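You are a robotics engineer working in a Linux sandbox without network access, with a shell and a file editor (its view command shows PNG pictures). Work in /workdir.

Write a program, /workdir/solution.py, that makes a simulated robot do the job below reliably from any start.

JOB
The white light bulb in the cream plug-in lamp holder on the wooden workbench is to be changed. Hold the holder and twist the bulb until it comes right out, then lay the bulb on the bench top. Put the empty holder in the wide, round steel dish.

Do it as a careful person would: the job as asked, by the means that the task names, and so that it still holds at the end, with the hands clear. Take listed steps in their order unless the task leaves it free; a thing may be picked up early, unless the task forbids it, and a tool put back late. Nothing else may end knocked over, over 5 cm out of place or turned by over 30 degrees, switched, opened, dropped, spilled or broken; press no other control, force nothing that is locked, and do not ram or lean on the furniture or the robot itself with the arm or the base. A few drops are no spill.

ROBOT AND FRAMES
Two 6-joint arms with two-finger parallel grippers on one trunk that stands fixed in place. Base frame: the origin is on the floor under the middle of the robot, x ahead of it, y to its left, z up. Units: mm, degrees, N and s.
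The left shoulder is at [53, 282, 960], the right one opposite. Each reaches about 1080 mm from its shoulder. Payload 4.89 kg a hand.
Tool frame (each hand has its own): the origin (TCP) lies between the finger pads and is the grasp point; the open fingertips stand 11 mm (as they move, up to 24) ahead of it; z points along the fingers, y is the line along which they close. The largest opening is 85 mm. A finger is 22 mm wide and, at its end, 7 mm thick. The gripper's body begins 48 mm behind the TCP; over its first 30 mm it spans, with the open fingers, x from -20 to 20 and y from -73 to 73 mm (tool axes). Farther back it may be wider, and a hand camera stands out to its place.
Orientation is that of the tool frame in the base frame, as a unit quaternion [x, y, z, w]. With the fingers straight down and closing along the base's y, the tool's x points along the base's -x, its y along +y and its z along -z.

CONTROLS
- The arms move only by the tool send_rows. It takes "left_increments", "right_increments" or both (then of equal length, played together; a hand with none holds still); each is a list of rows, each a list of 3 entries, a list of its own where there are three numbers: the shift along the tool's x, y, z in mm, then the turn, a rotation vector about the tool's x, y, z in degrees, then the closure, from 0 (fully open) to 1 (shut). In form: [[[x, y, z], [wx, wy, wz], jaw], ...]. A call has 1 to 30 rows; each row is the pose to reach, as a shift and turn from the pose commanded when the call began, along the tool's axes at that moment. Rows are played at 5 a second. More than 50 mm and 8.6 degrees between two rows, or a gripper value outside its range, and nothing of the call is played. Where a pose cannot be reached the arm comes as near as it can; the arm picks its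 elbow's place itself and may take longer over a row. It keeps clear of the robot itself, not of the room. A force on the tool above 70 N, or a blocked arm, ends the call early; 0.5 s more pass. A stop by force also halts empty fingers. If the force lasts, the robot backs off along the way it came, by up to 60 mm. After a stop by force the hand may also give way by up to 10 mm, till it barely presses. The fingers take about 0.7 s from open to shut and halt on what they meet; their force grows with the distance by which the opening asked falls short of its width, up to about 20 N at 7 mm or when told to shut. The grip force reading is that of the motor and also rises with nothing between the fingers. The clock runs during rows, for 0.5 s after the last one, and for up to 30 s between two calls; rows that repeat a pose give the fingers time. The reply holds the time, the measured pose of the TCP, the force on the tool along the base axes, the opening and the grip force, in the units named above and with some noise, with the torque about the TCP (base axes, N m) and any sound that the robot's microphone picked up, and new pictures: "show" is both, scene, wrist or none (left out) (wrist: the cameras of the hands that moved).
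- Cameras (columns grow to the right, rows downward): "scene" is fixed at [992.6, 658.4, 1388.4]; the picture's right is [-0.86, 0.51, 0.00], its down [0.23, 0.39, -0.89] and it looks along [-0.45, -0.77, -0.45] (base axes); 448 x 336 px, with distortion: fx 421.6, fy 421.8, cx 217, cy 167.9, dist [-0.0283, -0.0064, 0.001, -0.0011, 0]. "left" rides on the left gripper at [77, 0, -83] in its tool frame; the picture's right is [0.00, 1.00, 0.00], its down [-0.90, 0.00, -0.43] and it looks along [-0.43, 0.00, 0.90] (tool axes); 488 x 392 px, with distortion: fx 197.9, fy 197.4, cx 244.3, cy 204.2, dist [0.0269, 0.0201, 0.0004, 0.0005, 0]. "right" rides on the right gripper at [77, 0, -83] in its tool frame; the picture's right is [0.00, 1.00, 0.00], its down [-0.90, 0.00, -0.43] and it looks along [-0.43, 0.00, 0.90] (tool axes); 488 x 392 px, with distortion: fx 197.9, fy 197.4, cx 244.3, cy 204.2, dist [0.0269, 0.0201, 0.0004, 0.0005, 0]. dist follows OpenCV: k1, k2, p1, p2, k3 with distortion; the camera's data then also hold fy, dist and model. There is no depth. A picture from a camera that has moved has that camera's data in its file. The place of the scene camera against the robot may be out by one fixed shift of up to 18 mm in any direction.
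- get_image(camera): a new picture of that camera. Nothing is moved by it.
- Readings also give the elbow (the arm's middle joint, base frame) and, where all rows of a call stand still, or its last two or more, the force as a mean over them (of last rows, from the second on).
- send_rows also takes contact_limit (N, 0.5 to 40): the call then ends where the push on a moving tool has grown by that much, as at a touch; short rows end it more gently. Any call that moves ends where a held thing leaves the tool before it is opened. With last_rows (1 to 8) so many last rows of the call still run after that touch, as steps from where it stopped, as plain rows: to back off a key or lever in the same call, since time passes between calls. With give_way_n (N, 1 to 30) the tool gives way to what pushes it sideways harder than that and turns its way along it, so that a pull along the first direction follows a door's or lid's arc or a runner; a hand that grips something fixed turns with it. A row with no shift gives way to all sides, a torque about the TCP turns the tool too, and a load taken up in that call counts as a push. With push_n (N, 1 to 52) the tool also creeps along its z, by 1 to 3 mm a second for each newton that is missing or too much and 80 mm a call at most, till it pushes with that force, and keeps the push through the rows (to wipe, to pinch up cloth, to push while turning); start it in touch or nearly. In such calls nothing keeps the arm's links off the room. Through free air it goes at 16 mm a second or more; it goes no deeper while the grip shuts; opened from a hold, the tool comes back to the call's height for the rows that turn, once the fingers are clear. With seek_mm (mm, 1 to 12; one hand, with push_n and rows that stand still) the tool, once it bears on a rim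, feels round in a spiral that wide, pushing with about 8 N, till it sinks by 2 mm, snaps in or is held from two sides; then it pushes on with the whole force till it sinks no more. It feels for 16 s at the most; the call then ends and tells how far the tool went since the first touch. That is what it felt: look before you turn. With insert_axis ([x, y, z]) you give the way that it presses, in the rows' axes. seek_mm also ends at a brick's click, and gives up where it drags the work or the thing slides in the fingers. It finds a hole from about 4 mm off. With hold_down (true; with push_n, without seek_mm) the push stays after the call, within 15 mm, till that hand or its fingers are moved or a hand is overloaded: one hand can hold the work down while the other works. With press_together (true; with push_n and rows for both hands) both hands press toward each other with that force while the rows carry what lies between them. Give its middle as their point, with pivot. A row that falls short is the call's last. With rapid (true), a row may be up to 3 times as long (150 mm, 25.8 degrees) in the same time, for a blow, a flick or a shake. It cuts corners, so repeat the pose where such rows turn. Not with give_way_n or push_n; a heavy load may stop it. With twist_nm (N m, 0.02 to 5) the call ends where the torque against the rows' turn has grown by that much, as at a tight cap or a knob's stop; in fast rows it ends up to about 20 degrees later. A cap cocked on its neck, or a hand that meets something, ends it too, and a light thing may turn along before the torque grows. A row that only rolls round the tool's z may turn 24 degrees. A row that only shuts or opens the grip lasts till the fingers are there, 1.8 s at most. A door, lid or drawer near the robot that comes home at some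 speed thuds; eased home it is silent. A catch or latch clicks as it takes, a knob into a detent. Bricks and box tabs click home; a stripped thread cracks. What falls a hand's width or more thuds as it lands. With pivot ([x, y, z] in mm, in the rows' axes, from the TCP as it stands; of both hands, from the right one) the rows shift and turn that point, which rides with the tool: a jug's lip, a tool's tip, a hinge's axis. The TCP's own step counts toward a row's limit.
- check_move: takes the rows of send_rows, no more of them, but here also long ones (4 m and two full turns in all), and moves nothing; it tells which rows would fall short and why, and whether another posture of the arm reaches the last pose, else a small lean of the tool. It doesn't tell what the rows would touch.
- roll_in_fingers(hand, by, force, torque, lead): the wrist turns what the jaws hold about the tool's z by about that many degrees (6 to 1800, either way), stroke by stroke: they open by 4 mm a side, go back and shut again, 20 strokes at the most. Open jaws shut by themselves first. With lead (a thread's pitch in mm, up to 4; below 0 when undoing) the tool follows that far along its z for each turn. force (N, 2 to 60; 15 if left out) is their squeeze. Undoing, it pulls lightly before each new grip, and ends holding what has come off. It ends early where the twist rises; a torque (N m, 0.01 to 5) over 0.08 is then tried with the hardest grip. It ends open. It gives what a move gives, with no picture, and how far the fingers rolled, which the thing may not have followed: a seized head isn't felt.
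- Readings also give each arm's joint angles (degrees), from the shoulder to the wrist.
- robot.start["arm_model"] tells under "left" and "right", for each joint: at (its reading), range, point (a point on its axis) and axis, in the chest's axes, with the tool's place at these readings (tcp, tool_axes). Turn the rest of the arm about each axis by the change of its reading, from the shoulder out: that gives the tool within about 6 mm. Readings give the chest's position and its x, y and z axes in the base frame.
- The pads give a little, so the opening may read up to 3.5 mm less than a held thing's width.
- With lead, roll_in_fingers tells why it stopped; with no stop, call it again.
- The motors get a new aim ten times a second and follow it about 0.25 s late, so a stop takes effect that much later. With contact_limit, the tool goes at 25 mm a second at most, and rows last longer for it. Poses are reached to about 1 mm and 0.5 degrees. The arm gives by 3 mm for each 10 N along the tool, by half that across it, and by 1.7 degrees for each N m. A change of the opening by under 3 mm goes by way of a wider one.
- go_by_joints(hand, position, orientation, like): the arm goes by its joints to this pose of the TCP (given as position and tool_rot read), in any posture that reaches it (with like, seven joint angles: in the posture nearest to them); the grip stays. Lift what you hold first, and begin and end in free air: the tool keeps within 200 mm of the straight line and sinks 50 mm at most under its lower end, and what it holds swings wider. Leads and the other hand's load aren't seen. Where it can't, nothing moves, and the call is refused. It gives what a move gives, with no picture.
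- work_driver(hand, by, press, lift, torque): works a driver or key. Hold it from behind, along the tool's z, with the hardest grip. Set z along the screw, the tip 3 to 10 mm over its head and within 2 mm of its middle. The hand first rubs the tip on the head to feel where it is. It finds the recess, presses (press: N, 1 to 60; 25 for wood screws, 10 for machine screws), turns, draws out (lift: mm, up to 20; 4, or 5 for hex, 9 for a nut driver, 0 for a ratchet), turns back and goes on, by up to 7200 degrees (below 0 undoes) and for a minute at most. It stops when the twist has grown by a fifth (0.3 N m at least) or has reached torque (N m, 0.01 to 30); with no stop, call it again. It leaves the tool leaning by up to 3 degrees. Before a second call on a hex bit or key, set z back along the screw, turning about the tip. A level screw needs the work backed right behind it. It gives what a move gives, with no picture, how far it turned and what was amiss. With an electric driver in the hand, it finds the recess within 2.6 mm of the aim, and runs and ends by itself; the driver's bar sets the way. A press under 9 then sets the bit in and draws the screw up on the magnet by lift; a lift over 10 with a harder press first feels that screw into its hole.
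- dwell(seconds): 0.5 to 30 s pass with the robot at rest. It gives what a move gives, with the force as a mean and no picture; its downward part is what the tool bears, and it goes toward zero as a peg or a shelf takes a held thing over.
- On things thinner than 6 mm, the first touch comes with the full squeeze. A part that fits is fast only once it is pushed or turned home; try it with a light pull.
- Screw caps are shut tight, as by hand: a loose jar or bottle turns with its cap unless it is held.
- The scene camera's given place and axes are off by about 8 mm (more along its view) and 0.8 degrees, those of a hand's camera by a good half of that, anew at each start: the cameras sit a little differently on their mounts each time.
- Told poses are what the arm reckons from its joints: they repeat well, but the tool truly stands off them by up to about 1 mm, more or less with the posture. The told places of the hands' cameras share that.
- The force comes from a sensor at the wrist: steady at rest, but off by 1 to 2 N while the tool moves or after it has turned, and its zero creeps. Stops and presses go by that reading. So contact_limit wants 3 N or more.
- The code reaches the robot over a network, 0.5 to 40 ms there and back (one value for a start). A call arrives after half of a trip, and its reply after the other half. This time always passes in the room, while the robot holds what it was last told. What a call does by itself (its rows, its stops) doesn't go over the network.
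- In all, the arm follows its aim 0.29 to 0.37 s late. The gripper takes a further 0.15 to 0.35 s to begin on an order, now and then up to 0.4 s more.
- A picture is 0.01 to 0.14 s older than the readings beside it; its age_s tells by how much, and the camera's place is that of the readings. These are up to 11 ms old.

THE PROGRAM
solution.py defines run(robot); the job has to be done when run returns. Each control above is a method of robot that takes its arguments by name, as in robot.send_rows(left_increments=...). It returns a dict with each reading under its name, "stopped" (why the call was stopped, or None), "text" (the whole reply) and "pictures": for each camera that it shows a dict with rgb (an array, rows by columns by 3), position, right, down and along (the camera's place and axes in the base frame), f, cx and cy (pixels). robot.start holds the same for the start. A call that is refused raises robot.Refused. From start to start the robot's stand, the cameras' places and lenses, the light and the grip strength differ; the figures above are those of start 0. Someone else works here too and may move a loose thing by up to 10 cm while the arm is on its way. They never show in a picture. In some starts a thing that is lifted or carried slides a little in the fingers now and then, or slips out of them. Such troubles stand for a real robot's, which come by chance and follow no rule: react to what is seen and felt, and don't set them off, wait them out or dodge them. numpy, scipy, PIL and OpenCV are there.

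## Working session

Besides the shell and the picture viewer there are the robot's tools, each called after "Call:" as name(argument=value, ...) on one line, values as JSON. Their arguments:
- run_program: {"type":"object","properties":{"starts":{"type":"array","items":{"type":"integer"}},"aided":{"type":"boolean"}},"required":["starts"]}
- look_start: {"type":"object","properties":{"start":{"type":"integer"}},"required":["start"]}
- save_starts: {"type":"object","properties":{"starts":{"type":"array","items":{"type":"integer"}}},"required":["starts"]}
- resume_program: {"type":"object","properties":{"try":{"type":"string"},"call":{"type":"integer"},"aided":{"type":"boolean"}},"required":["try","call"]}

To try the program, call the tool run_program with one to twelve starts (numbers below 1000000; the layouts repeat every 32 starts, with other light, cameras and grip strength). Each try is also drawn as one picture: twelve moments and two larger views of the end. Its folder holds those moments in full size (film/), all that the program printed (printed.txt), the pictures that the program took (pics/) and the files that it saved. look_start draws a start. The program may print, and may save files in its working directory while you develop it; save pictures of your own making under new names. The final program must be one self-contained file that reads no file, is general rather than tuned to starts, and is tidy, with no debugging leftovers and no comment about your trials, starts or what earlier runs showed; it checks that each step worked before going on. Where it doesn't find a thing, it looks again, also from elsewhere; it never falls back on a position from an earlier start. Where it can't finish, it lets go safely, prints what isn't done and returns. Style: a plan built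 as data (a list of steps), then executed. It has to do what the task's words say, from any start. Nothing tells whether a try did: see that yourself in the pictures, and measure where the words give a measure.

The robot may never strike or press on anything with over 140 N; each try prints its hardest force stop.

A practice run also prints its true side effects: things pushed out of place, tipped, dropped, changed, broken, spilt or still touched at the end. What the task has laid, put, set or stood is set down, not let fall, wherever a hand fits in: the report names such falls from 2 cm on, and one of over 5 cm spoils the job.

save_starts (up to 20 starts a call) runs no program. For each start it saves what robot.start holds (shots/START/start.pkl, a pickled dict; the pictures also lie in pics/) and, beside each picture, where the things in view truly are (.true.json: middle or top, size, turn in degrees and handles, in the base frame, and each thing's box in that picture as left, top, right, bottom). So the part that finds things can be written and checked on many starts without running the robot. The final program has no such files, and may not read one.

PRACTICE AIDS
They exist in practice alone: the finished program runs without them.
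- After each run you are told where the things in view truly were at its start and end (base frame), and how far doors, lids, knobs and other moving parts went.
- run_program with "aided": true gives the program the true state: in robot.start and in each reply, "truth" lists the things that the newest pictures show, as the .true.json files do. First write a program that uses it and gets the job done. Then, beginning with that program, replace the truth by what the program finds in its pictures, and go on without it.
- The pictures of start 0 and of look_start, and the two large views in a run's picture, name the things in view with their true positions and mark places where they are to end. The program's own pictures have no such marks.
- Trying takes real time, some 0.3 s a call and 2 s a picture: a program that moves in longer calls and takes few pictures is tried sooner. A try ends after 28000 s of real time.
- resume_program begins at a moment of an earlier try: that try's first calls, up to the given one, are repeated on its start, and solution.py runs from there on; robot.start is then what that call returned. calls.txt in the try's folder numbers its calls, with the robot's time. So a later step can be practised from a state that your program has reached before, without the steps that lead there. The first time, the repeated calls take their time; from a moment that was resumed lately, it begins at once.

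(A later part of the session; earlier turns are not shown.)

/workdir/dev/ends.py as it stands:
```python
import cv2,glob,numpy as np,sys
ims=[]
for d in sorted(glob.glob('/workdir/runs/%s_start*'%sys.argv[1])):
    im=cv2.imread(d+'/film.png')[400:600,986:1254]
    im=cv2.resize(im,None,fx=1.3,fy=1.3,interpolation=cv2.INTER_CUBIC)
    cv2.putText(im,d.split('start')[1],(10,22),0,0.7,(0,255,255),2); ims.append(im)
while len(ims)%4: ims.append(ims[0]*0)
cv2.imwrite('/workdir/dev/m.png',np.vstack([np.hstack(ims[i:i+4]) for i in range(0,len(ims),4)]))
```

```bash
cd /workdir && python3 dev/ends.py 035 && ls runs | tail -15 && cat runs/035_start62345/printed.txt && cat runs/035_start62345/calls.txt | cut -c1-200
```

```text
034_start2026
034_start2028
034_start2029
035_start106789
035_start217890
035_start328901
035_start40111
035_start439012
035_start51234
035_start540123
035_start62345
035_start651240
035_start73456
035_start84567
035_start95678
Done: the bulb lies on the bench top and the empty holder is in the dish.
1 3.3 s send_rows
2 3.3 s get_image
3 5.9 s send_rows
4 5.9 s get_image
5 10.3 s send_rows
6 10.3 s get_image
7 15.6 s send_rows
8 15.6 s get_image
9 18.2 s send_rows
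10 18.2 s get_image
11 22.6 s send_rows
12 22.6 s get_image
13 38.6 s send_rows
14 38.6 s get_image
15 42.3 s send_rows
16 42.3 s get_image
17 51.0 s send_rows
18 55.7 s send_rows
19 55.7 s get_image
20 59.5 s send_rows
21 59.5 s get_image
22 62.7 s send_rows
23 64.5 s send_rows
24 66.1 s send_rows
25 66.2 s get_image
26 98.0 s send_rows
27 98.0 s get_image
28 104.6 s send_rows
29 104.7 s get_image
30 104.9 s get_image
31 110.0 s send_rows
32 111.8 s send_rows
33 149.8 s roll_in_fingers
34 151.0 s send_rows
35 153.0 s send_rows
36 153.0 s get_image
37 153.2 s get_image
38 158.4 s send_rows
39 164.8 s send_rows
40 170.7 s send_rows
41 171.7 s send_rows
42 171.7 s get_image
43 175.8 s send_rows
44 179.4 s send_rows
45 181.0 s send_rows
46 184.0 s send_rows
47 187.9 s send_rows
48 188.0 s get_image
49 191.7 s send_rows
50 191.7 s get_image
51 196.1 s send_rows
52 196.1 s get_image
53 198.7 s send_rows
54 198.7 s get_image
55 201.0 s send_rows
56 204.3 s send_rows
57 206.3 s send_rows
58 210.1 s send_rows
59 211.7 s send_rows
60 214.7 s send_rows
61 219.8 s send_rows
62 219.8 s get_image
63 222.5 s send_rows
64 222.5 s get_image
65 224.8 s send_rows
66 230.5 s send_rows
67 230.5 s get_image
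68 234.2 s send_rows
69 234.2 s get_image
70 238.0 s send_rows
71 238.0 s get_image
72 241.7 s send_rows
73 241.7 s get_image
74 244.8 s send_rows
75 244.8 s get_image
76 250.8 s send_rows
77 252.2 s send_rows
78 252.2 s get_image
79 258.2 s send_rows
80 259.8 s send_rows
81 266.1 s send_rows
82 266.1 s get_image
83 272.2 s send_rows
84 273.6 s send_rows
85 273.6 s get_image
86 279.6 s send_rows
87 281.4 s send_rows
88 284.5 s send_rows
89 284.6 s get_image
90 290.5 s send_rows
91 292.5 s send_rows
92 292.5 s get_image
93 298.5 s send_rows
94 300.5 s send_rows
95 305.5 s send_rows
96 305.5 s get_image
97 309.2 s send_rows
98 309.2 s get_image
99 315.2 s send_rows
100 315.2 s get_image
101 318.8 s send_rows
102 318.8 s get_image
103 323.5 s send_rows
104 329.1 s send_rows
105 329.1 s get_image
106 332.8 s send_rows
107 332.8 s get_image
108 335.8 s send_rows
109 338.2 s send_rows
110 339.8 s send_rows
111 339.8 s get_image
112 347.2 s send_rows
113 351.2 s send_rows
114 351.2 s get_image
115 352.0 s get_image
116 354.4 s send_rows
117 358.0 s send_rows
118 359.6 s send_rows
119 362.6 s send_rows
120 368.5 s send_rows
121 369.9 s send_rows
122 369.9 s get_image
123 374.6 s send_rows
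124 374.6 s get_image
125 381.2 s send_rows
126 385.7 s send_rows
```

View /workdir/dev/m.png

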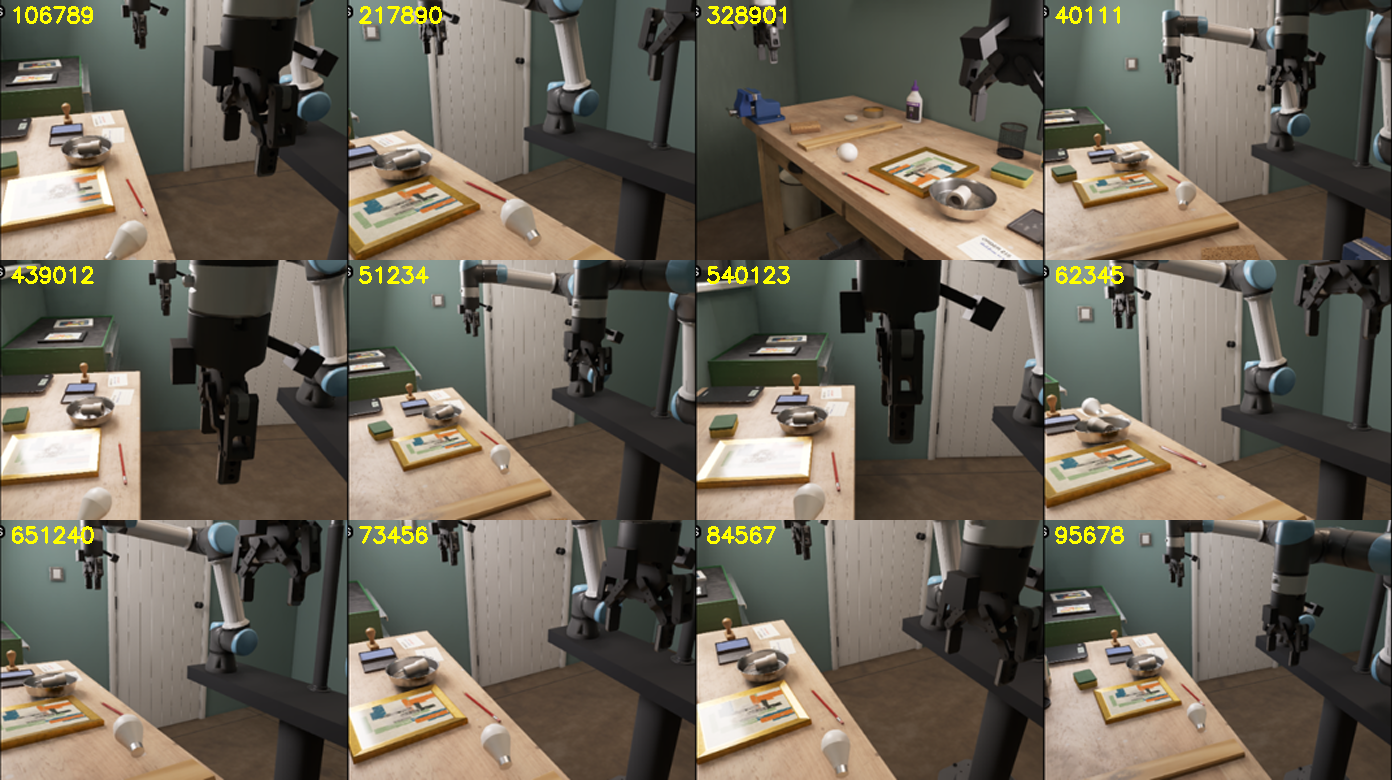

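```bash
cd /workdir && ls runs/035_start62345 runs/035_start62345/pics runs/035_start62345/film; cat src/g_job.py
```

```text
runs/035_start62345:
calls.txt
film
film.png
pics
printed.txt
solution.py

runs/035_start62345/film:
00_0s.png
01_16s.png
02_51s.png
03_65s.png
04_112s.png
05_158s.png
06_192s.png
07_220s.png
08_266s.png
09_299s.png
10_351s.png
11_386s.png

runs/035_start62345/pics:
000_left.json
000_left.png
000_right.json
000_right.png
000_scene.json
000_scene.png
002_left.json
002_left.png
005_left.json
005_left.png
007_left.json
007_left.png
010_right.json
010_right.png
012_right.json
012_right.png
015_right.json
015_right.png
018_left.json
018_left.png
020_left.json
020_left.png
024_left.json
024_left.png
027_left.json
027_left.png
032_left.json
032_left.png
035_left.json
035_left.png
038_left.json
038_left.png
039_right.json
039_right.png
047_left.json
047_left.png
048_right.json
048_right.png
055_right.json
055_right.png
062_right.json
062_right.png
065_right.json
065_right.png
067_right.json
067_right.png
069_right.json
069_right.png
079_left.json
079_left.png
081_left.json
081_left.png
084_right.json
084_right.png
087_right.json
087_right.png
089_right.json
089_right.png
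091_right.json
091_right.png
093_left.json
093_left.png
097_left.json
097_left.png
102_right.json
102_right.png
105_right.json
105_right.png
110_left.json
110_left.png
113_left.json
113_left.png
118_left.json
118_left.png
120_left.json
120_left.png
123_left.json
123_left.png
125_left.json
125_left.png
128_left.json
128_left.png
131_left.json
131_left.png
135_left.json
135_left.png
139_left.json
139_left.png
140_left.json
140_left.png
148_left.json
148_left.png
150_right.json
150_right.png
# ---------------------------------------------------------------- choosing poses

def presenting(held, origin, axis, roll):
    """Tool poses that hold a thing at these places, from above but rolled about its axis."""
    axes = frame(axis, apply(turn(axis, roll), -UP)) @ frame(held.axis, np.array([0.0, 0.0, 1.0])).T
    return origin - apply(axes, held.origin), axes


def width_at(shape, s):
    return 2 * float(shape.radius(s))


def plan_view(rig, hands, point, sight, azimuth):
    """A hand and pose for looking down on a point. sight: from the camera to the point, in tool axes.

    For far points the hand is rolled over, which brings its camera farther out.
    """
    aside, dip, roll = grid(range(-60, 61, 15), (100, 90, 80, 70, 60, 50, 45), (0, 180))
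    axes = pointing(azimuth + aside, dip) @ turn(UP, roll)
    position = point - apply(axes, CAMERA_AT + sight)
    cost = 0.3 * (np.abs(aside) + roll) + np.abs(dip - 92) \
        + unless(slope_of(apply(axes, unit(sight))) < -46) + unless(position[:, 0] < LOOKING_REACH)
    options = [(total.min(), hand, total.argmin()) for hand in hands
               for total in [cost + rig.hindrance(hand, position, axes, rig.tool(hand), height=60.0, apart=30.0)
                             - 0.05 * SIDE[hand] * point[1]]]
    total, hand, i = min(options, default=(np.inf, None, None))
    return (hand, position[i], axes[i]) if np.isfinite(total) else None


def plan_grasp(rig, hand, thing, grip, opening, most_lean):
    """The pose from which a hand, opened so far, best takes a thing at this place on its axis; or None.

    most_lean: how far from square to a lying holder the fingers may point.
    """
    shape = thing.shape
    azimuth, dip, side, depth = grid(range(0, 360, 12), (89, 85, *range(81, 29, -4)), (-1, 1), (0, 4, 7, 10, 13, 16))
    along = heading(azimuth, -dip)
    onward = thing.axis if grip < shape.middle else -thing.axis     # from the grip to the free end
    axes = frame(along, col(side) * onward)
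    position = thing.at(grip) - along * col(depth)
    cost = 1.5 * depth + 0.05 * degrees_apart(pointing(0, 90), axes) + 0.5 * np.abs(slope_of(axes[..., 1]))
    if abs(onward[2]) > 0.7:            # a standing thing is taken aslant, so that it can be laid flat
        cost += 0.8 * np.abs(dip - 41) + 25 * (side < 0)
    elif shape is BULB:
        cost += 0.4 * (90 - dip) + 10 * (side < 0)
    else:
        lean = np.degrees(np.arcsin(along @ onward))
        cost += 0.4 * np.abs(lean - (3 if shape is LAMP else 12)) + 25 * (side < 0) + 80 * (lean < -8) \
            + unless(np.abs(lean) < most_lean)
    ready, shut = hand_balls(opening), hand_balls(width_at(shape, grip))
    height = 2.5 + max(thing.underside() - rig.bench.height, 0)

    def surcharge(rows):
        p, a = position[rows], axes[rows]
        return (rig.hindrance(hand, p, a, np.vstack([ready, shut]), height, ignore=shape) / 4
                + rig.hindrance(hand, p - along[rows] * 110, a, ready, height=5.0, ignore=shape)
                + rig.hindrance(hand, p + UP * 40, a, shut, height, ignore=shape)
                + unless(gap(place_balls(ready, p, a), thing.balls()) > 1))

    i = cheapest(cost, surcharge)
    return None if i is None else (position[i], axes[i])


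def plan_waiting(rig, hand):
    """A pose in which a hand keeps its thing low over the bench, out of the other's way; or None."""
    here, facing = rig.pose(hand)
    x, y, z = grid(range(-90, 91, 30), range(200, 426, 25), range(60, 161, 10))
    position = np.column_stack([here[0] + x, SIDE[hand] * y, rig.bench.height + z])
    axes = np.tile(facing, (len(position), 1, 1))
    cost = 0.5 * z - 0.2 * y + 0.1 * np.abs(x) - 0.3 * np.minimum(rig.bench.inward(position), 120)
    i = cheapest(cost, lambda rows: rig.hindrance(hand, position[rows], axes[rows], rig.tool(hand)))
    return None if i is None else (position[i], facing)


def facing_globe(lamp):
    """The tool pose that takes the globe along the lamp's axis, camera uppermost."""
    return lamp.at(GLOBE_AT), frame(-lamp.axis, UP)


def plan_twisting(rig, hand):
    """A pose that holds the lamp low over bare wood, with room for the other hand to roll; or None."""
    bench, held, turner = rig.bench, rig.held[hand], OTHER[hand]
    x, y, z, swing, slope, roll = grid(range(640, 1041, 25), range(-350, 351, 25), (70, 80, 95, 115),
                                       (0, 12, 24, 36), (26, 30, 34, 38, 44), (0, 20, 40))
    lamp = Thing(LAMP, np.column_stack([x, y, bench.height + z]), heading(-SIDE[hand] * (90 + swing), slope))
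    position, axes = presenting(held, lamp.origin, lamp.axis, SIDE[hand] * roll)
    globe, facing = facing_globe(lamp)
    sagged = facing_globe(Thing(LAMP, lamp.origin - 5 * UP, heading(-SIDE[hand] * (90 + swing), slope - 5)))
    cost = 0.5 * (globe[:, 2] - bench.height) + 0.1 * np.abs(roll - 20) + 0.03 * norm(position - rig.pose(hand)[0]) \
        - 0.3 * np.minimum(bench.room(globe), 70) - 0.3 * np.minimum(bench.inward(globe), 110) \
        + unless(bench.inward(globe) > 50) + unless(rig.arms[turner].solve(globe, facing)[1] > 5)

    def surcharge(rows):
        holding = rig.bodies(hand, position[rows], axes[rows], rig.tool(hand, loaded=False))
        return (rig.hindrance(hand, position[rows], axes[rows], rig.tool(hand))
                + rig.hindrance(turner, globe[rows], facing[rows], ROLLING_HAND, partner=holding, apart=12.0)
                + rig.hindrance(turner, sagged[0][rows], sagged[1][rows], ROLLING_HAND, 25.0, holding, apart=4.0) / 4
                + rig.hindrance(turner, lamp.at(GLOBE_AT + 60)[rows], facing[rows], hand_balls(85), partner=holding))

    i = cheapest(cost, surcharge)
    return None if i is None else (position[i], axes[i])


def free_end(held):
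    """Where another hand can take a holder that one hand has."""
    return COLLAR_AT if norm(held.at(COLLAR_AT)) > norm(held.at(PLUG_AT)) else PLUG_AT


def taking(holder, grip, roll):
    """The tool pose that takes a holder at its free end, leaning away from the hand that has it."""
    square = unit(flat(apply(turn(holder.axis, roll), -UP), holder.axis))
    along = unit(square + holder.axis * np.tan(np.radians(-25 if grip == COLLAR_AT else 25)))
    return holder.at(grip) - along * 6, frame(along, holder.axis)


def plan_hand_over(rig, hand):
    """The pose in which a hand offers the holder, and the roll at which the other takes it; or None."""
    bench, held, taker = rig.bench, rig.held[hand], OTHER[hand]
    grip = free_end(held)
    x, y, z, swing, slope, roll, spread = grid(range(640, 1001, 25), range(-200, 201, 25), (65, 75, 90, 110, 135),
                                               (-20, 0, 20, 40), (-25, 0, 25), (30, 45, 60), (90, 105))
    holder = Thing(HOLDER, np.column_stack([x, y, bench.height + z]), heading(180 + SIDE[hand] * swing, slope))
    position, axes = presenting(held, holder.origin, holder.axis, SIDE[hand] * roll)
    other_roll = SIDE[hand] * (roll - spread)
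    goal, facing = taking(holder, grip, other_roll)
    ready = hand_balls(width_at(HOLDER, grip) + 20)
    cost = 0.5 * z + 0.2 * (np.abs(swing) + np.abs(roll - 45) + spread) + 0.03 * norm(position - rig.pose(hand)[0]) \
        - 0.3 * np.minimum(bench.room(holder.middle()), 70) - 0.3 * np.minimum(bench.inward(holder.middle()), 120) \
        + 0.6 * np.abs(slope) + unless(bench.inward(holder.middle()) > 50)
    rows = np.flatnonzero(np.isfinite(cost))
    cost[rows] += unless(rig.arms[hand].solve(position[rows], axes[rows])[1] > 0) \
        + unless(rig.arms[taker].solve(goal[rows], facing[rows])[1] > 0)

    def surcharge(rows):
        p, a, g, f = position[rows], axes[rows], goal[rows], facing[rows]
        giving = rig.bodies(hand, p, a, hand_balls(rig.opening(hand) + 22))
        return (rig.hindrance(hand, p, a, rig.tool(hand))
                + rig.hindrance(hand, p - a[..., 2] * 60, a, ready, partner=rig.bodies(taker, g, f, ready), apart=4.0)
                + rig.hindrance(taker, g, f, ready, partner=giving, apart=4.0)
                + rig.hindrance(taker, g - f[..., 2] * 70, f, ready, partner=giving))

    i = cheapest(cost, surcharge)
    return None if i is None else (position[i], axes[i], other_roll[i])


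def plan_set_down(rig, hand, dish=None):
    """The pose in which a hand's thing rests in the dish or, without one, on bare wood; or None."""
    bench, held = rig.bench, rig.held[hand]
    shape, floor = held.shape, bench.height + (DISH_FLOOR if dish else 0)
    azimuth, dip = grid(range(-180, 180, 10), range(20, 161, 5))
    axes = pointing(azimuth, dip)
    turned = held.carried(np.zeros(3), axes)
    if shape is BULB:       # the globe turns between the pads once the cap has touched
        tilt, lowest = slope_of(turned.axis) - shape.rests[0][1], turned.middle()[:, 2] - GLOBE_RADIUS
        usable = (tilt > -60) & (tilt < 30)
    else:
        tilt = np.min([np.abs(slope_of(turned.axis) - slope) for _, slope in shape.rests[:1 if dish else None]], 0)
        lowest, usable = turned.underside(), tilt < 14
    if dish:
        spots = dish.origin[:2] + np.column_stack(grid((-8, 0, 8), (-8, 0, 8)))
    else:
        spots = bench.PLACES[::4, ::4][bench.distance[::4, ::4] > 40]
    spot, k = (index.astype(int) for index in grid(range(len(spots)), np.flatnonzero(usable)))
    position = np.column_stack([spots[spot] - turned.middle()[k, :2], floor - lowest[k]])
    axes, laid = axes[k], held.carried(position, axes[k])
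    cost = 0.6 * np.abs(tilt[k]) + 3 * np.maximum(-25 - tilt[k], 0) + 0.05 * degrees_apart(rig.pose(hand)[1], axes)
    if dish:
        cost += 0.6 * norm(spots[spot] - dish.origin[:2])
    else:
        room = np.min([bench.room(laid.at(s)) - r for s, r in shape.profile], 0)
        cost += 0.03 * norm(position - rig.pose(hand)[0]) - 0.6 * np.minimum(room, 45) + unless(room > 8) \
            + 0.2 * np.maximum(position[:, 0] - EASY_REACH, 0)
    open_hand = hand_balls(min(rig.opening(hand) + 18, FULL_OPENING))

    def surcharge(rows):
        p, a, ignore = position[rows], axes[rows], DISH if dish else None
        apart = rig.clear_of_things(place_balls(held.balls(), p, a), ignore)
        return (rig.hindrance(hand, p, a, open_hand, height=floor - bench.height + 1, ignore=ignore)
                + rig.hindrance(hand, p + UP * 60, a, rig.tool(hand), height=5.0)
                + np.maximum(45 - apart, 0) + unless(apart > 12)
                + (unless(gap(place_balls(open_hand, p, a), dish.balls()) > 3) if dish else 0))

    i = cheapest(cost, surcharge)
    return None if i is None else (position[i], axes[i])


def plan_into_dish(rig, hand):
    return plan_set_down(rig, hand, rig.lying[DISH])


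def lies_in(holder, dish):
    return norm(flat(holder.middle() - dish.origin)) < DISH_RADIUS - 30 \
        and holder.underside() < dish.origin[2] + DISH_FLOOR + 8


# ---------------------------------------------------------------- doing the job

class Job(Rig):
    """The skills that the plan is made of. Each checks its result and raises Trouble if it fails."""

    FITS_LYING, FITS_HELD, FITS_AS_PART = 0.46, 0.33, 0.37      # the least match of edges for a thing close by
    SURVEYS = (((850, 70), (890, 300)), ((760, 160), (1180, 200)), ((820, 480), (1180, 430)))   # x, and y outward

    def __init__(self, robot):
        super().__init__(robot)
        self.hints = {}         # shape: where the survey seemed to show it
        self.ruled_out = []     # what was taken for a thing, but did not bear a closer look
        self.misses = 0         # how many grips in a row have failed
        self.bulb_loosened = self.bulb_out = self.bulb_laid = self.bulb_seen_lying = False
        self.holder_in_dish = self.hands_clear = False

    # looking

    def level(self):
        """The height of the bench top: as measured or, till then, a usual one for the robot."""
        return self.bench.height if self.bench else self.chest[2] - 80

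    def overview(self, hand, places):
        """Pictures from high above these places."""
        views = []
        for x, y in places:
            view = plan_view(self, [hand], np.array([x, SIDE[hand] * y, self.level()]), 370 * PAST_FINGERS, 0.0)
            if view:
                self.travel(*view)
                views.append(self.look(hand))
        return views

    def look_rolled(self, hand):
        """Another picture from the same spot, with the hand rolled round its camera by a right angle."""
        position, axes = self.pose(hand)
        rolled = axes @ turn(UP, -SIDE[hand] * 90.0)
        self.travel(hand, position + (axes - rolled) @ CAMERA_AT, rolled)
        return self.look(hand)

    def survey(self):
        """Calibrate the hand cameras, measure the bench and note where lamp and dish seem to be."""
        pairs = []
        for hand in HANDS:
            self.camera_error[hand] = np.zeros(6)
            views = self.overview(hand, self.SURVEYS[0])
            if len(views) < 2:
                raise Trouble(f"the {hand} hand cannot look over the bench")
            self.camera_error[hand] = camera_error([*views, self.look_rolled(hand)], self.level())
            for view in views:
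                view.correct(self.camera_error[hand])
            pairs.append(views)
        self.bench = Bench(pairs)
        for shape in (LAMP, DISH):
            self.hints[shape] = search(shape, sum(pairs, []), self.bench)
        for dish in self.hints[DISH][:1]:
            if dish.match > DISH.sure:
< truncated lines 369-452 >
        lamp = self.load(keeper)
        bulb = refine(Thing(BULB, lamp.at(3), lamp.axis), [self.look(keeper, at_load_of=keeper)], 4.0, 3.0,
                      lambda rows: 0.002 * norm(flat(rows.origin - lamp.origin, lamp.axis)) ** 2)
        return bulb.match > self.FITS_AS_PART

    # handling

    def make_way(self, hand):
        """Take a hand to its own side: high up if it is empty, else low and still over the bench."""
        if hand in self.held:
            pose = plan_waiting(self, hand)
        else:
            self.order_opening(hand, FULL_OPENING)
            pose = np.array([680.0, SIDE[hand] * 400.0, self.bench.height + 300]), pointing(0, 90)
        if pose:
            self.travel(hand, *pose)

    def close_on(self, hand, thing, grip, position, axes):
        """Go the last stretch to a grip and shut the fingers. On a miss, open and draw back."""
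        opening = self.opening(hand)
        if self.feel(hand, position, axes) and norm(self.pose(hand)[0] - position) > 6:
            miss = "met something on its way to"
        elif not -6 < self.set_fingers(hand, 0) - width_at(thing.shape, grip) < 9:
            miss = "did not get hold of"
            self.set_fingers(hand, opening)
        else:
            self.misses = 0
            return
        self.misses += 1
        self.back_off(hand, 40)
        raise Trouble(f"the {hand} hand {miss} the {thing.shape.name}")

    def correct_aim(self, hand, thing, grip, position, axes):
        """Measure a thing again on the way to it. Gives it anew, with the grasp pose moved to match."""
        seen = self.still_there(thing, hand)
        if seen.shift_from(thing) > 12:
            raise Trouble(f"the {thing.shape.name} has shifted")
        if thing.shape is not BULB:
            axes = frame(axes[:, 2], seen.axis * np.sign(seen.axis @ axes[:, 0]))
        return seen, position + seen.at(grip) - thing.at(grip), axes

    def pick_up(self, thing, hands):
        """Pick a thing up with the first of these hands that reaches it. Tells whether one did."""
        shape = thing.shape
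        for lean, (grip, spare), hand in product((35, 62), np.roll(shape.grips, -self.misses, 0), hands):
            opening = width_at(shape, grip) + spare
            if OTHER[hand] not in self.held:
                self.make_way(OTHER[hand])
            grasp = plan_grasp(self, hand, thing, grip, opening, lean)
            if grasp:
                break
        else:
            return False
        self.order_opening(hand, opening)
        position, axes = grasp
        self.travel(hand, position - axes[:, 2] * 110, axes)
        thing, position, axes = self.correct_aim(hand, thing, grip, position, axes)
        if self.feel(hand, position - axes[:, 2] * 45, axes):
            raise Trouble(f"the {hand} hand met something over the {shape.name}")
        thing, position, axes = self.correct_aim(hand, thing, grip, position, axes)
        self.close_on(hand, thing, grip, position, axes)
        self.take_hold(hand, thing)
        position, axes = self.pose(hand)
        self.follow(hand, *self.leg(hand, (position, axes), (position + UP * 36, axes), 9.0))
        self.measure_load(hand, [hand])
        return True

    def fetch(self, thing, hands):
        """Pick a thing up, freeing the other hand for it if need be."""
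        busy = list(self.held)
        if self.pick_up(thing, [hand for hand in hands if hand not in busy]):
            return
        for hand in busy:
            self.set_down(hand)
        if not self.pick_up(thing, busy):
            self.ruled_out.append(thing)
            raise Trouble(f"no hand reaches the {thing.shape.name}")

    def tip_down(self, hand, level):
        """A bulb lands on its cap. Go on down to this level in an arc round the cap, drawing it along a little."""
        here, axes = self.pose(hand)
        above = np.linspace(here[2] - level, -3, 14)
        span = np.sqrt(np.maximum(GLOBE_TO_TIP ** 2 - (GLOBE_RADIUS + above) ** 2, 0))
        arc = col(1.2 * (span - span[0])) * unit(flat(self.load(hand).axis)) + col(above - above[0]) * UP
        self.follow(hand, here + arc, np.tile(axes, (len(arc), 1, 1)), contact_limit=8.0)

    def lower(self, hand, position):
        """Lower a held thing till it is borne. Tells how far above the expected pose that was."""
        thing = self.load(hand)
        way = UP - 0.4 * flat(thing.axis) if thing.shape is BULB else UP
        if not self.feel(hand, position + way * 30):
            self.feel(hand, position - way * 25, force=4.0, step=2.5)
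        for _ in range(3):
            if thing.shape is BULB and self.pose(hand)[0][2] > position[2] + 4:
                self.tip_down(hand, position[2])
        return self.pose(hand)[0][2] - position[2]

    def release(self, hand):
        """Open the fingers round a thing that is borne, and lift them off it."""
        thing = self.let_go(hand)
        self.lying[thing.shape] = thing
        self.set_fingers(hand, self.opening(hand) + 18)
        position, axes = self.pose(hand)
        self.feel(hand, position + unit(UP - axes[:, 2]) * 55, force=8.0)

    def sink(self, hand):
        """Go straight down till the hand, or what is in it, is borne."""
        self.feel(hand, np.array([*self.pose(hand)[0][:2], self.bench.height + 15]), force=4.0, step=3.0)

    def set_down(self, hand):
        """Set down whatever a hand holds: on bare wood if it finds some, else where it is."""
        for _ in range(3):
            pose = plan_set_down(self, hand)
            if pose:
                self.travel(hand, pose[0] + UP * 60, pose[1])
                if abs(self.lower(hand, pose[0])) < 12:
                    break
                self.bench.mark_taken(self.load(hand).middle())
        else:
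            self.sink(hand)
        self.bulb_laid |= self.held[hand].shape is BULB
        self.release(hand)

    def take_anew(self, hand):
        """Set down a thing that sits badly in the fingers; the plan will pick it up again."""
        name = self.held[hand].shape.name
        if OTHER[hand] not in self.held:
            self.get_free(OTHER[hand])
        self.set_down(hand)
        raise Trouble(f"the {name} sat badly in the {hand} hand and has been set down")

    def bring(self, hand, plan, above=0.0):
        """Carry a thing to where a plan wants it, planning again as long as it slides on the way."""
        for _ in range(4):
            pose = plan(self, hand) or self.take_anew(hand)
            self.travel(hand, pose[0] + UP * above, pose[1])
            if self.measure_load(hand, [hand]) < 9:
                break
        return pose

    def get_free(self, hand):
        """Take away a hand that should be empty, first setting down anything that it may still pinch."""
        if self.closure[hand] == 1 and self.opening(hand) > 8:
            if OTHER[hand] not in self.held or norm(self.pose(hand)[0] - self.pose(OTHER[hand])[0]) > 150:
                self.sink(hand)
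            self.set_fingers(hand, self.opening(hand) + 22)
        position, axes = self.pose(hand)
        if position[2] < self.bench.height + 180 \
                and self.arms[hand].solve((position - axes[:, 2] * 50)[None], axes[None])[1] > 0:
            self.back_off(hand, 50)
        self.make_way(hand)

    def hand_over(self, giver):
        """Pass the holder to the other hand."""
        taker = OTHER[giver]
        self.make_way(taker)
        roll = self.bring(giver, plan_hand_over)[2]
        grip = free_end(self.held[giver])
        position, axes = taking(self.load(giver), grip, roll)
        self.order_opening(taker, width_at(HOLDER, grip) + 20)
        self.travel(taker, position - axes[:, 2] * 70, axes)
        if self.measure_load(giver, HANDS) > 15:
            raise Trouble("the holder has slid while the other hand came")
        holder = self.load(giver)
        self.close_on(taker, holder, grip, *taking(holder, grip, roll))
        self.let_go(giver)
        self.take_hold(taker, holder)
        self.set_fingers(giver, self.opening(giver) + 22)
        self.back_off(giver, 60)
        self.make_way(giver)

    # the steps of the plan

    def take_lamp(self):
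        """Find the lamp and lift it by its holder, with the hand on the holder's side if it reaches."""
        try:
            lamp = self.find(LAMP)
        except Lost:
            self.bulb_out = self.bulb_loosened      # a loosened lamp falls apart when it drops
            raise
        self.fetch(lamp, sorted(HANDS, key=lambda hand: -SIDE[hand] * lamp.at(PLUG_AT)[1]))

    def twist_bulb_out(self):
        """With one hand keeping the holder, roll the bulb off its thread and draw it clear."""
        keeper = self.hand_with(LAMP)
        turner = OTHER[keeper]
        self.make_way(turner)
        self.bring(keeper, plan_twisting)
        position, axes = facing_globe(self.load(keeper))
        self.travel(turner, position - axes[:, 2] * 60, axes)
        slid = self.measure_load(keeper, HANDS)
        lamp = self.load(keeper)
        position, axes = facing_globe(lamp)
        if slid > 15 or np.isinf(self.hindrance(turner, position[None], axes[None], ROLLING_HAND, 20.0,
                                                self.body(keeper, loaded=False)[None], apart=0.0)):
            raise Trouble("the lamp has slid while the other hand came")
        self.close_on(turner, lamp, GLOBE_AT, position, axes)
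        self.bulb_loosened = True
        self.last_seen[BULB], self.last_seen[HOLDER] = lamp.at(GLOBE_AT), lamp.origin
        for _ in range(3):
            if "come off" in self.call("roll_in_fingers", hand=turner, by=-1080, force=20, lead=-THREAD_PITCH)["text"]:
                break
        if self.set_fingers(turner, 0) < GLOBE_RADIUS or self.back_off(turner, 28) \
                or self.opening(turner) < GLOBE_RADIUS:
            raise Trouble("the bulb did not come away with the hand")
        position, axes = self.pose(turner)
        self.take_hold(turner, Thing(BULB, position + axes[:, 2] * GLOBE_AT, -axes[:, 2]))
        self.bulb_out, self.held[keeper].shape = True, HOLDER
        self.measure_load(keeper, HANDS)

    def lay_bulb(self):
        """Set the bulb down on bare wood; one that has dropped is first picked up again."""
        if not self.hand_with(BULB):
            self.fetch(self.find(BULB), HANDS)
        hand = self.hand_with(BULB)
        self.make_way(OTHER[hand])
        self.bring(hand, plan_set_down, above=60.0)
        self.set_down(hand)

    def check_bulb(self):
        """See that the bulb lies on its side on the bench top itself."""
        bulb = self.find(BULB)
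        if bulb.middle()[2] > self.bench.height + GLOBE_RADIUS + 9 or slope_of(bulb.axis) < -10:
            self.bulb_laid = False
            raise Trouble("the bulb is not lying flat on the bench top")
        self.bench.mark_taken(bulb.middle())
        self.bulb_seen_lying = True

    def put_holder_in_dish(self):
        """Lay the holder on the floor of the dish, and see that it is there."""
        if DISH not in self.lying:
            self.find(DISH)
        if not self.hand_with(HOLDER):
            holder = self.find(HOLDER)
            self.holder_in_dish = lies_in(holder, self.lying[DISH])
            if self.holder_in_dish:
                return
            self.fetch(holder, sorted(HANDS, key=lambda hand: -SIDE[hand] * self.lying[DISH].origin[1]))
        hand = self.hand_with(HOLDER)
        if plan_into_dish(self, hand) is None and SIDE[hand] * self.lying[DISH].origin[1] < 0:
            self.hand_over(hand)
            hand = OTHER[hand]
        for _ in range(3):
            pose, aimed_at = self.bring(hand, plan_into_dish, above=60.0), self.lying[DISH]
            if self.still_there(aimed_at, hand).shift_from(aimed_at) < 5:
                break
        if not -20 < self.lower(hand, pose[0]) < 15:
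            self.feel(hand, pose[0] + UP * 60, force=10.0)
            del self.lying[DISH]
            raise Trouble("the holder did not come down on the floor of the dish")
        self.release(hand)
        self.holder_in_dish = self.dish_shows_holder()
        if not self.holder_in_dish:
            del self.lying[DISH]
            raise Trouble("the holder is not seen in the dish")

    def withdraw(self):
        """Set down anything that is still held and take both hands up and aside."""
        for hand in HANDS:
            if hand in self.held:
                self.set_down(hand)
            self.make_way(hand)
        self.hands_clear = True

    def recover(self):
        """After trouble: let things settle, free the empty hands and make sure where the bulb is."""
        self.bulb_seen_lying = False
        self.call("dwell", seconds=2.0)
        for hand in HANDS:
            if hand not in self.held and self.bench:
                self.get_free(hand)
        keeper = self.hand_with(LAMP)
        if keeper and self.bulb_loosened and not self.bulb_shows_in_holder(keeper):
            self.bulb_out, self.held[keeper].shape = True, HOLDER


# ---------------------------------------------------------------- the plan

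@dataclass(frozen=True)
class Step:
    goal: str
    act: Callable[[Job], None]
    done: Callable[[Job], bool]


PLAN = [
    Step("look over the bench", Job.survey, lambda job: job.bench is not None),
    Step("take the lamp by its holder", Job.take_lamp, lambda job: job.bulb_out or bool(job.hand_with(LAMP))),
    Step("twist the bulb right out", Job.twist_bulb_out, lambda job: job.bulb_out),
    Step("lay the bulb on the bench top", Job.lay_bulb, lambda job: job.bulb_laid),
    Step("see that the bulb lies there", Job.check_bulb, lambda job: job.bulb_seen_lying),
    Step("put the holder in the dish", Job.put_holder_in_dish, lambda job: job.holder_in_dish),
    Step("take the hands clear", Job.withdraw, lambda job: job.hands_clear),
]
PATIENCE = 16


def attempt(goal, act, job):
    """Do one thing. Tells the weight of the trouble that ended it, or 0 if there was none."""
    try:
        act(job)
        return 0
    except Trouble as trouble:
        print(f"{goal}: {trouble}")
        return trouble.weight


def insist(goal, act, job):
    for _ in range(3):
        if not attempt(goal, act, job):
            return


def run(robot):
    """Always do the first step that is not done, so that a lost thing sends the job back to it."""
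    job, patience = Job(robot), PATIENCE
    while patience > 0:
        step = next((step for step in PLAN if not step.done(job)), None)
        if step is None:
            print("Done: the bulb lies on the bench top and the empty holder is in the dish.")
            return
        trouble = attempt(step.goal, step.act, job)
        if trouble:
            patience -= trouble
            insist("recover", Job.recover, job)
    if job.bench:
        insist("let go safely", Job.withdraw, job)
    print("Not done: " + "; ".join(step.goal for step in PLAN if not step.done(job)) + ".")
```

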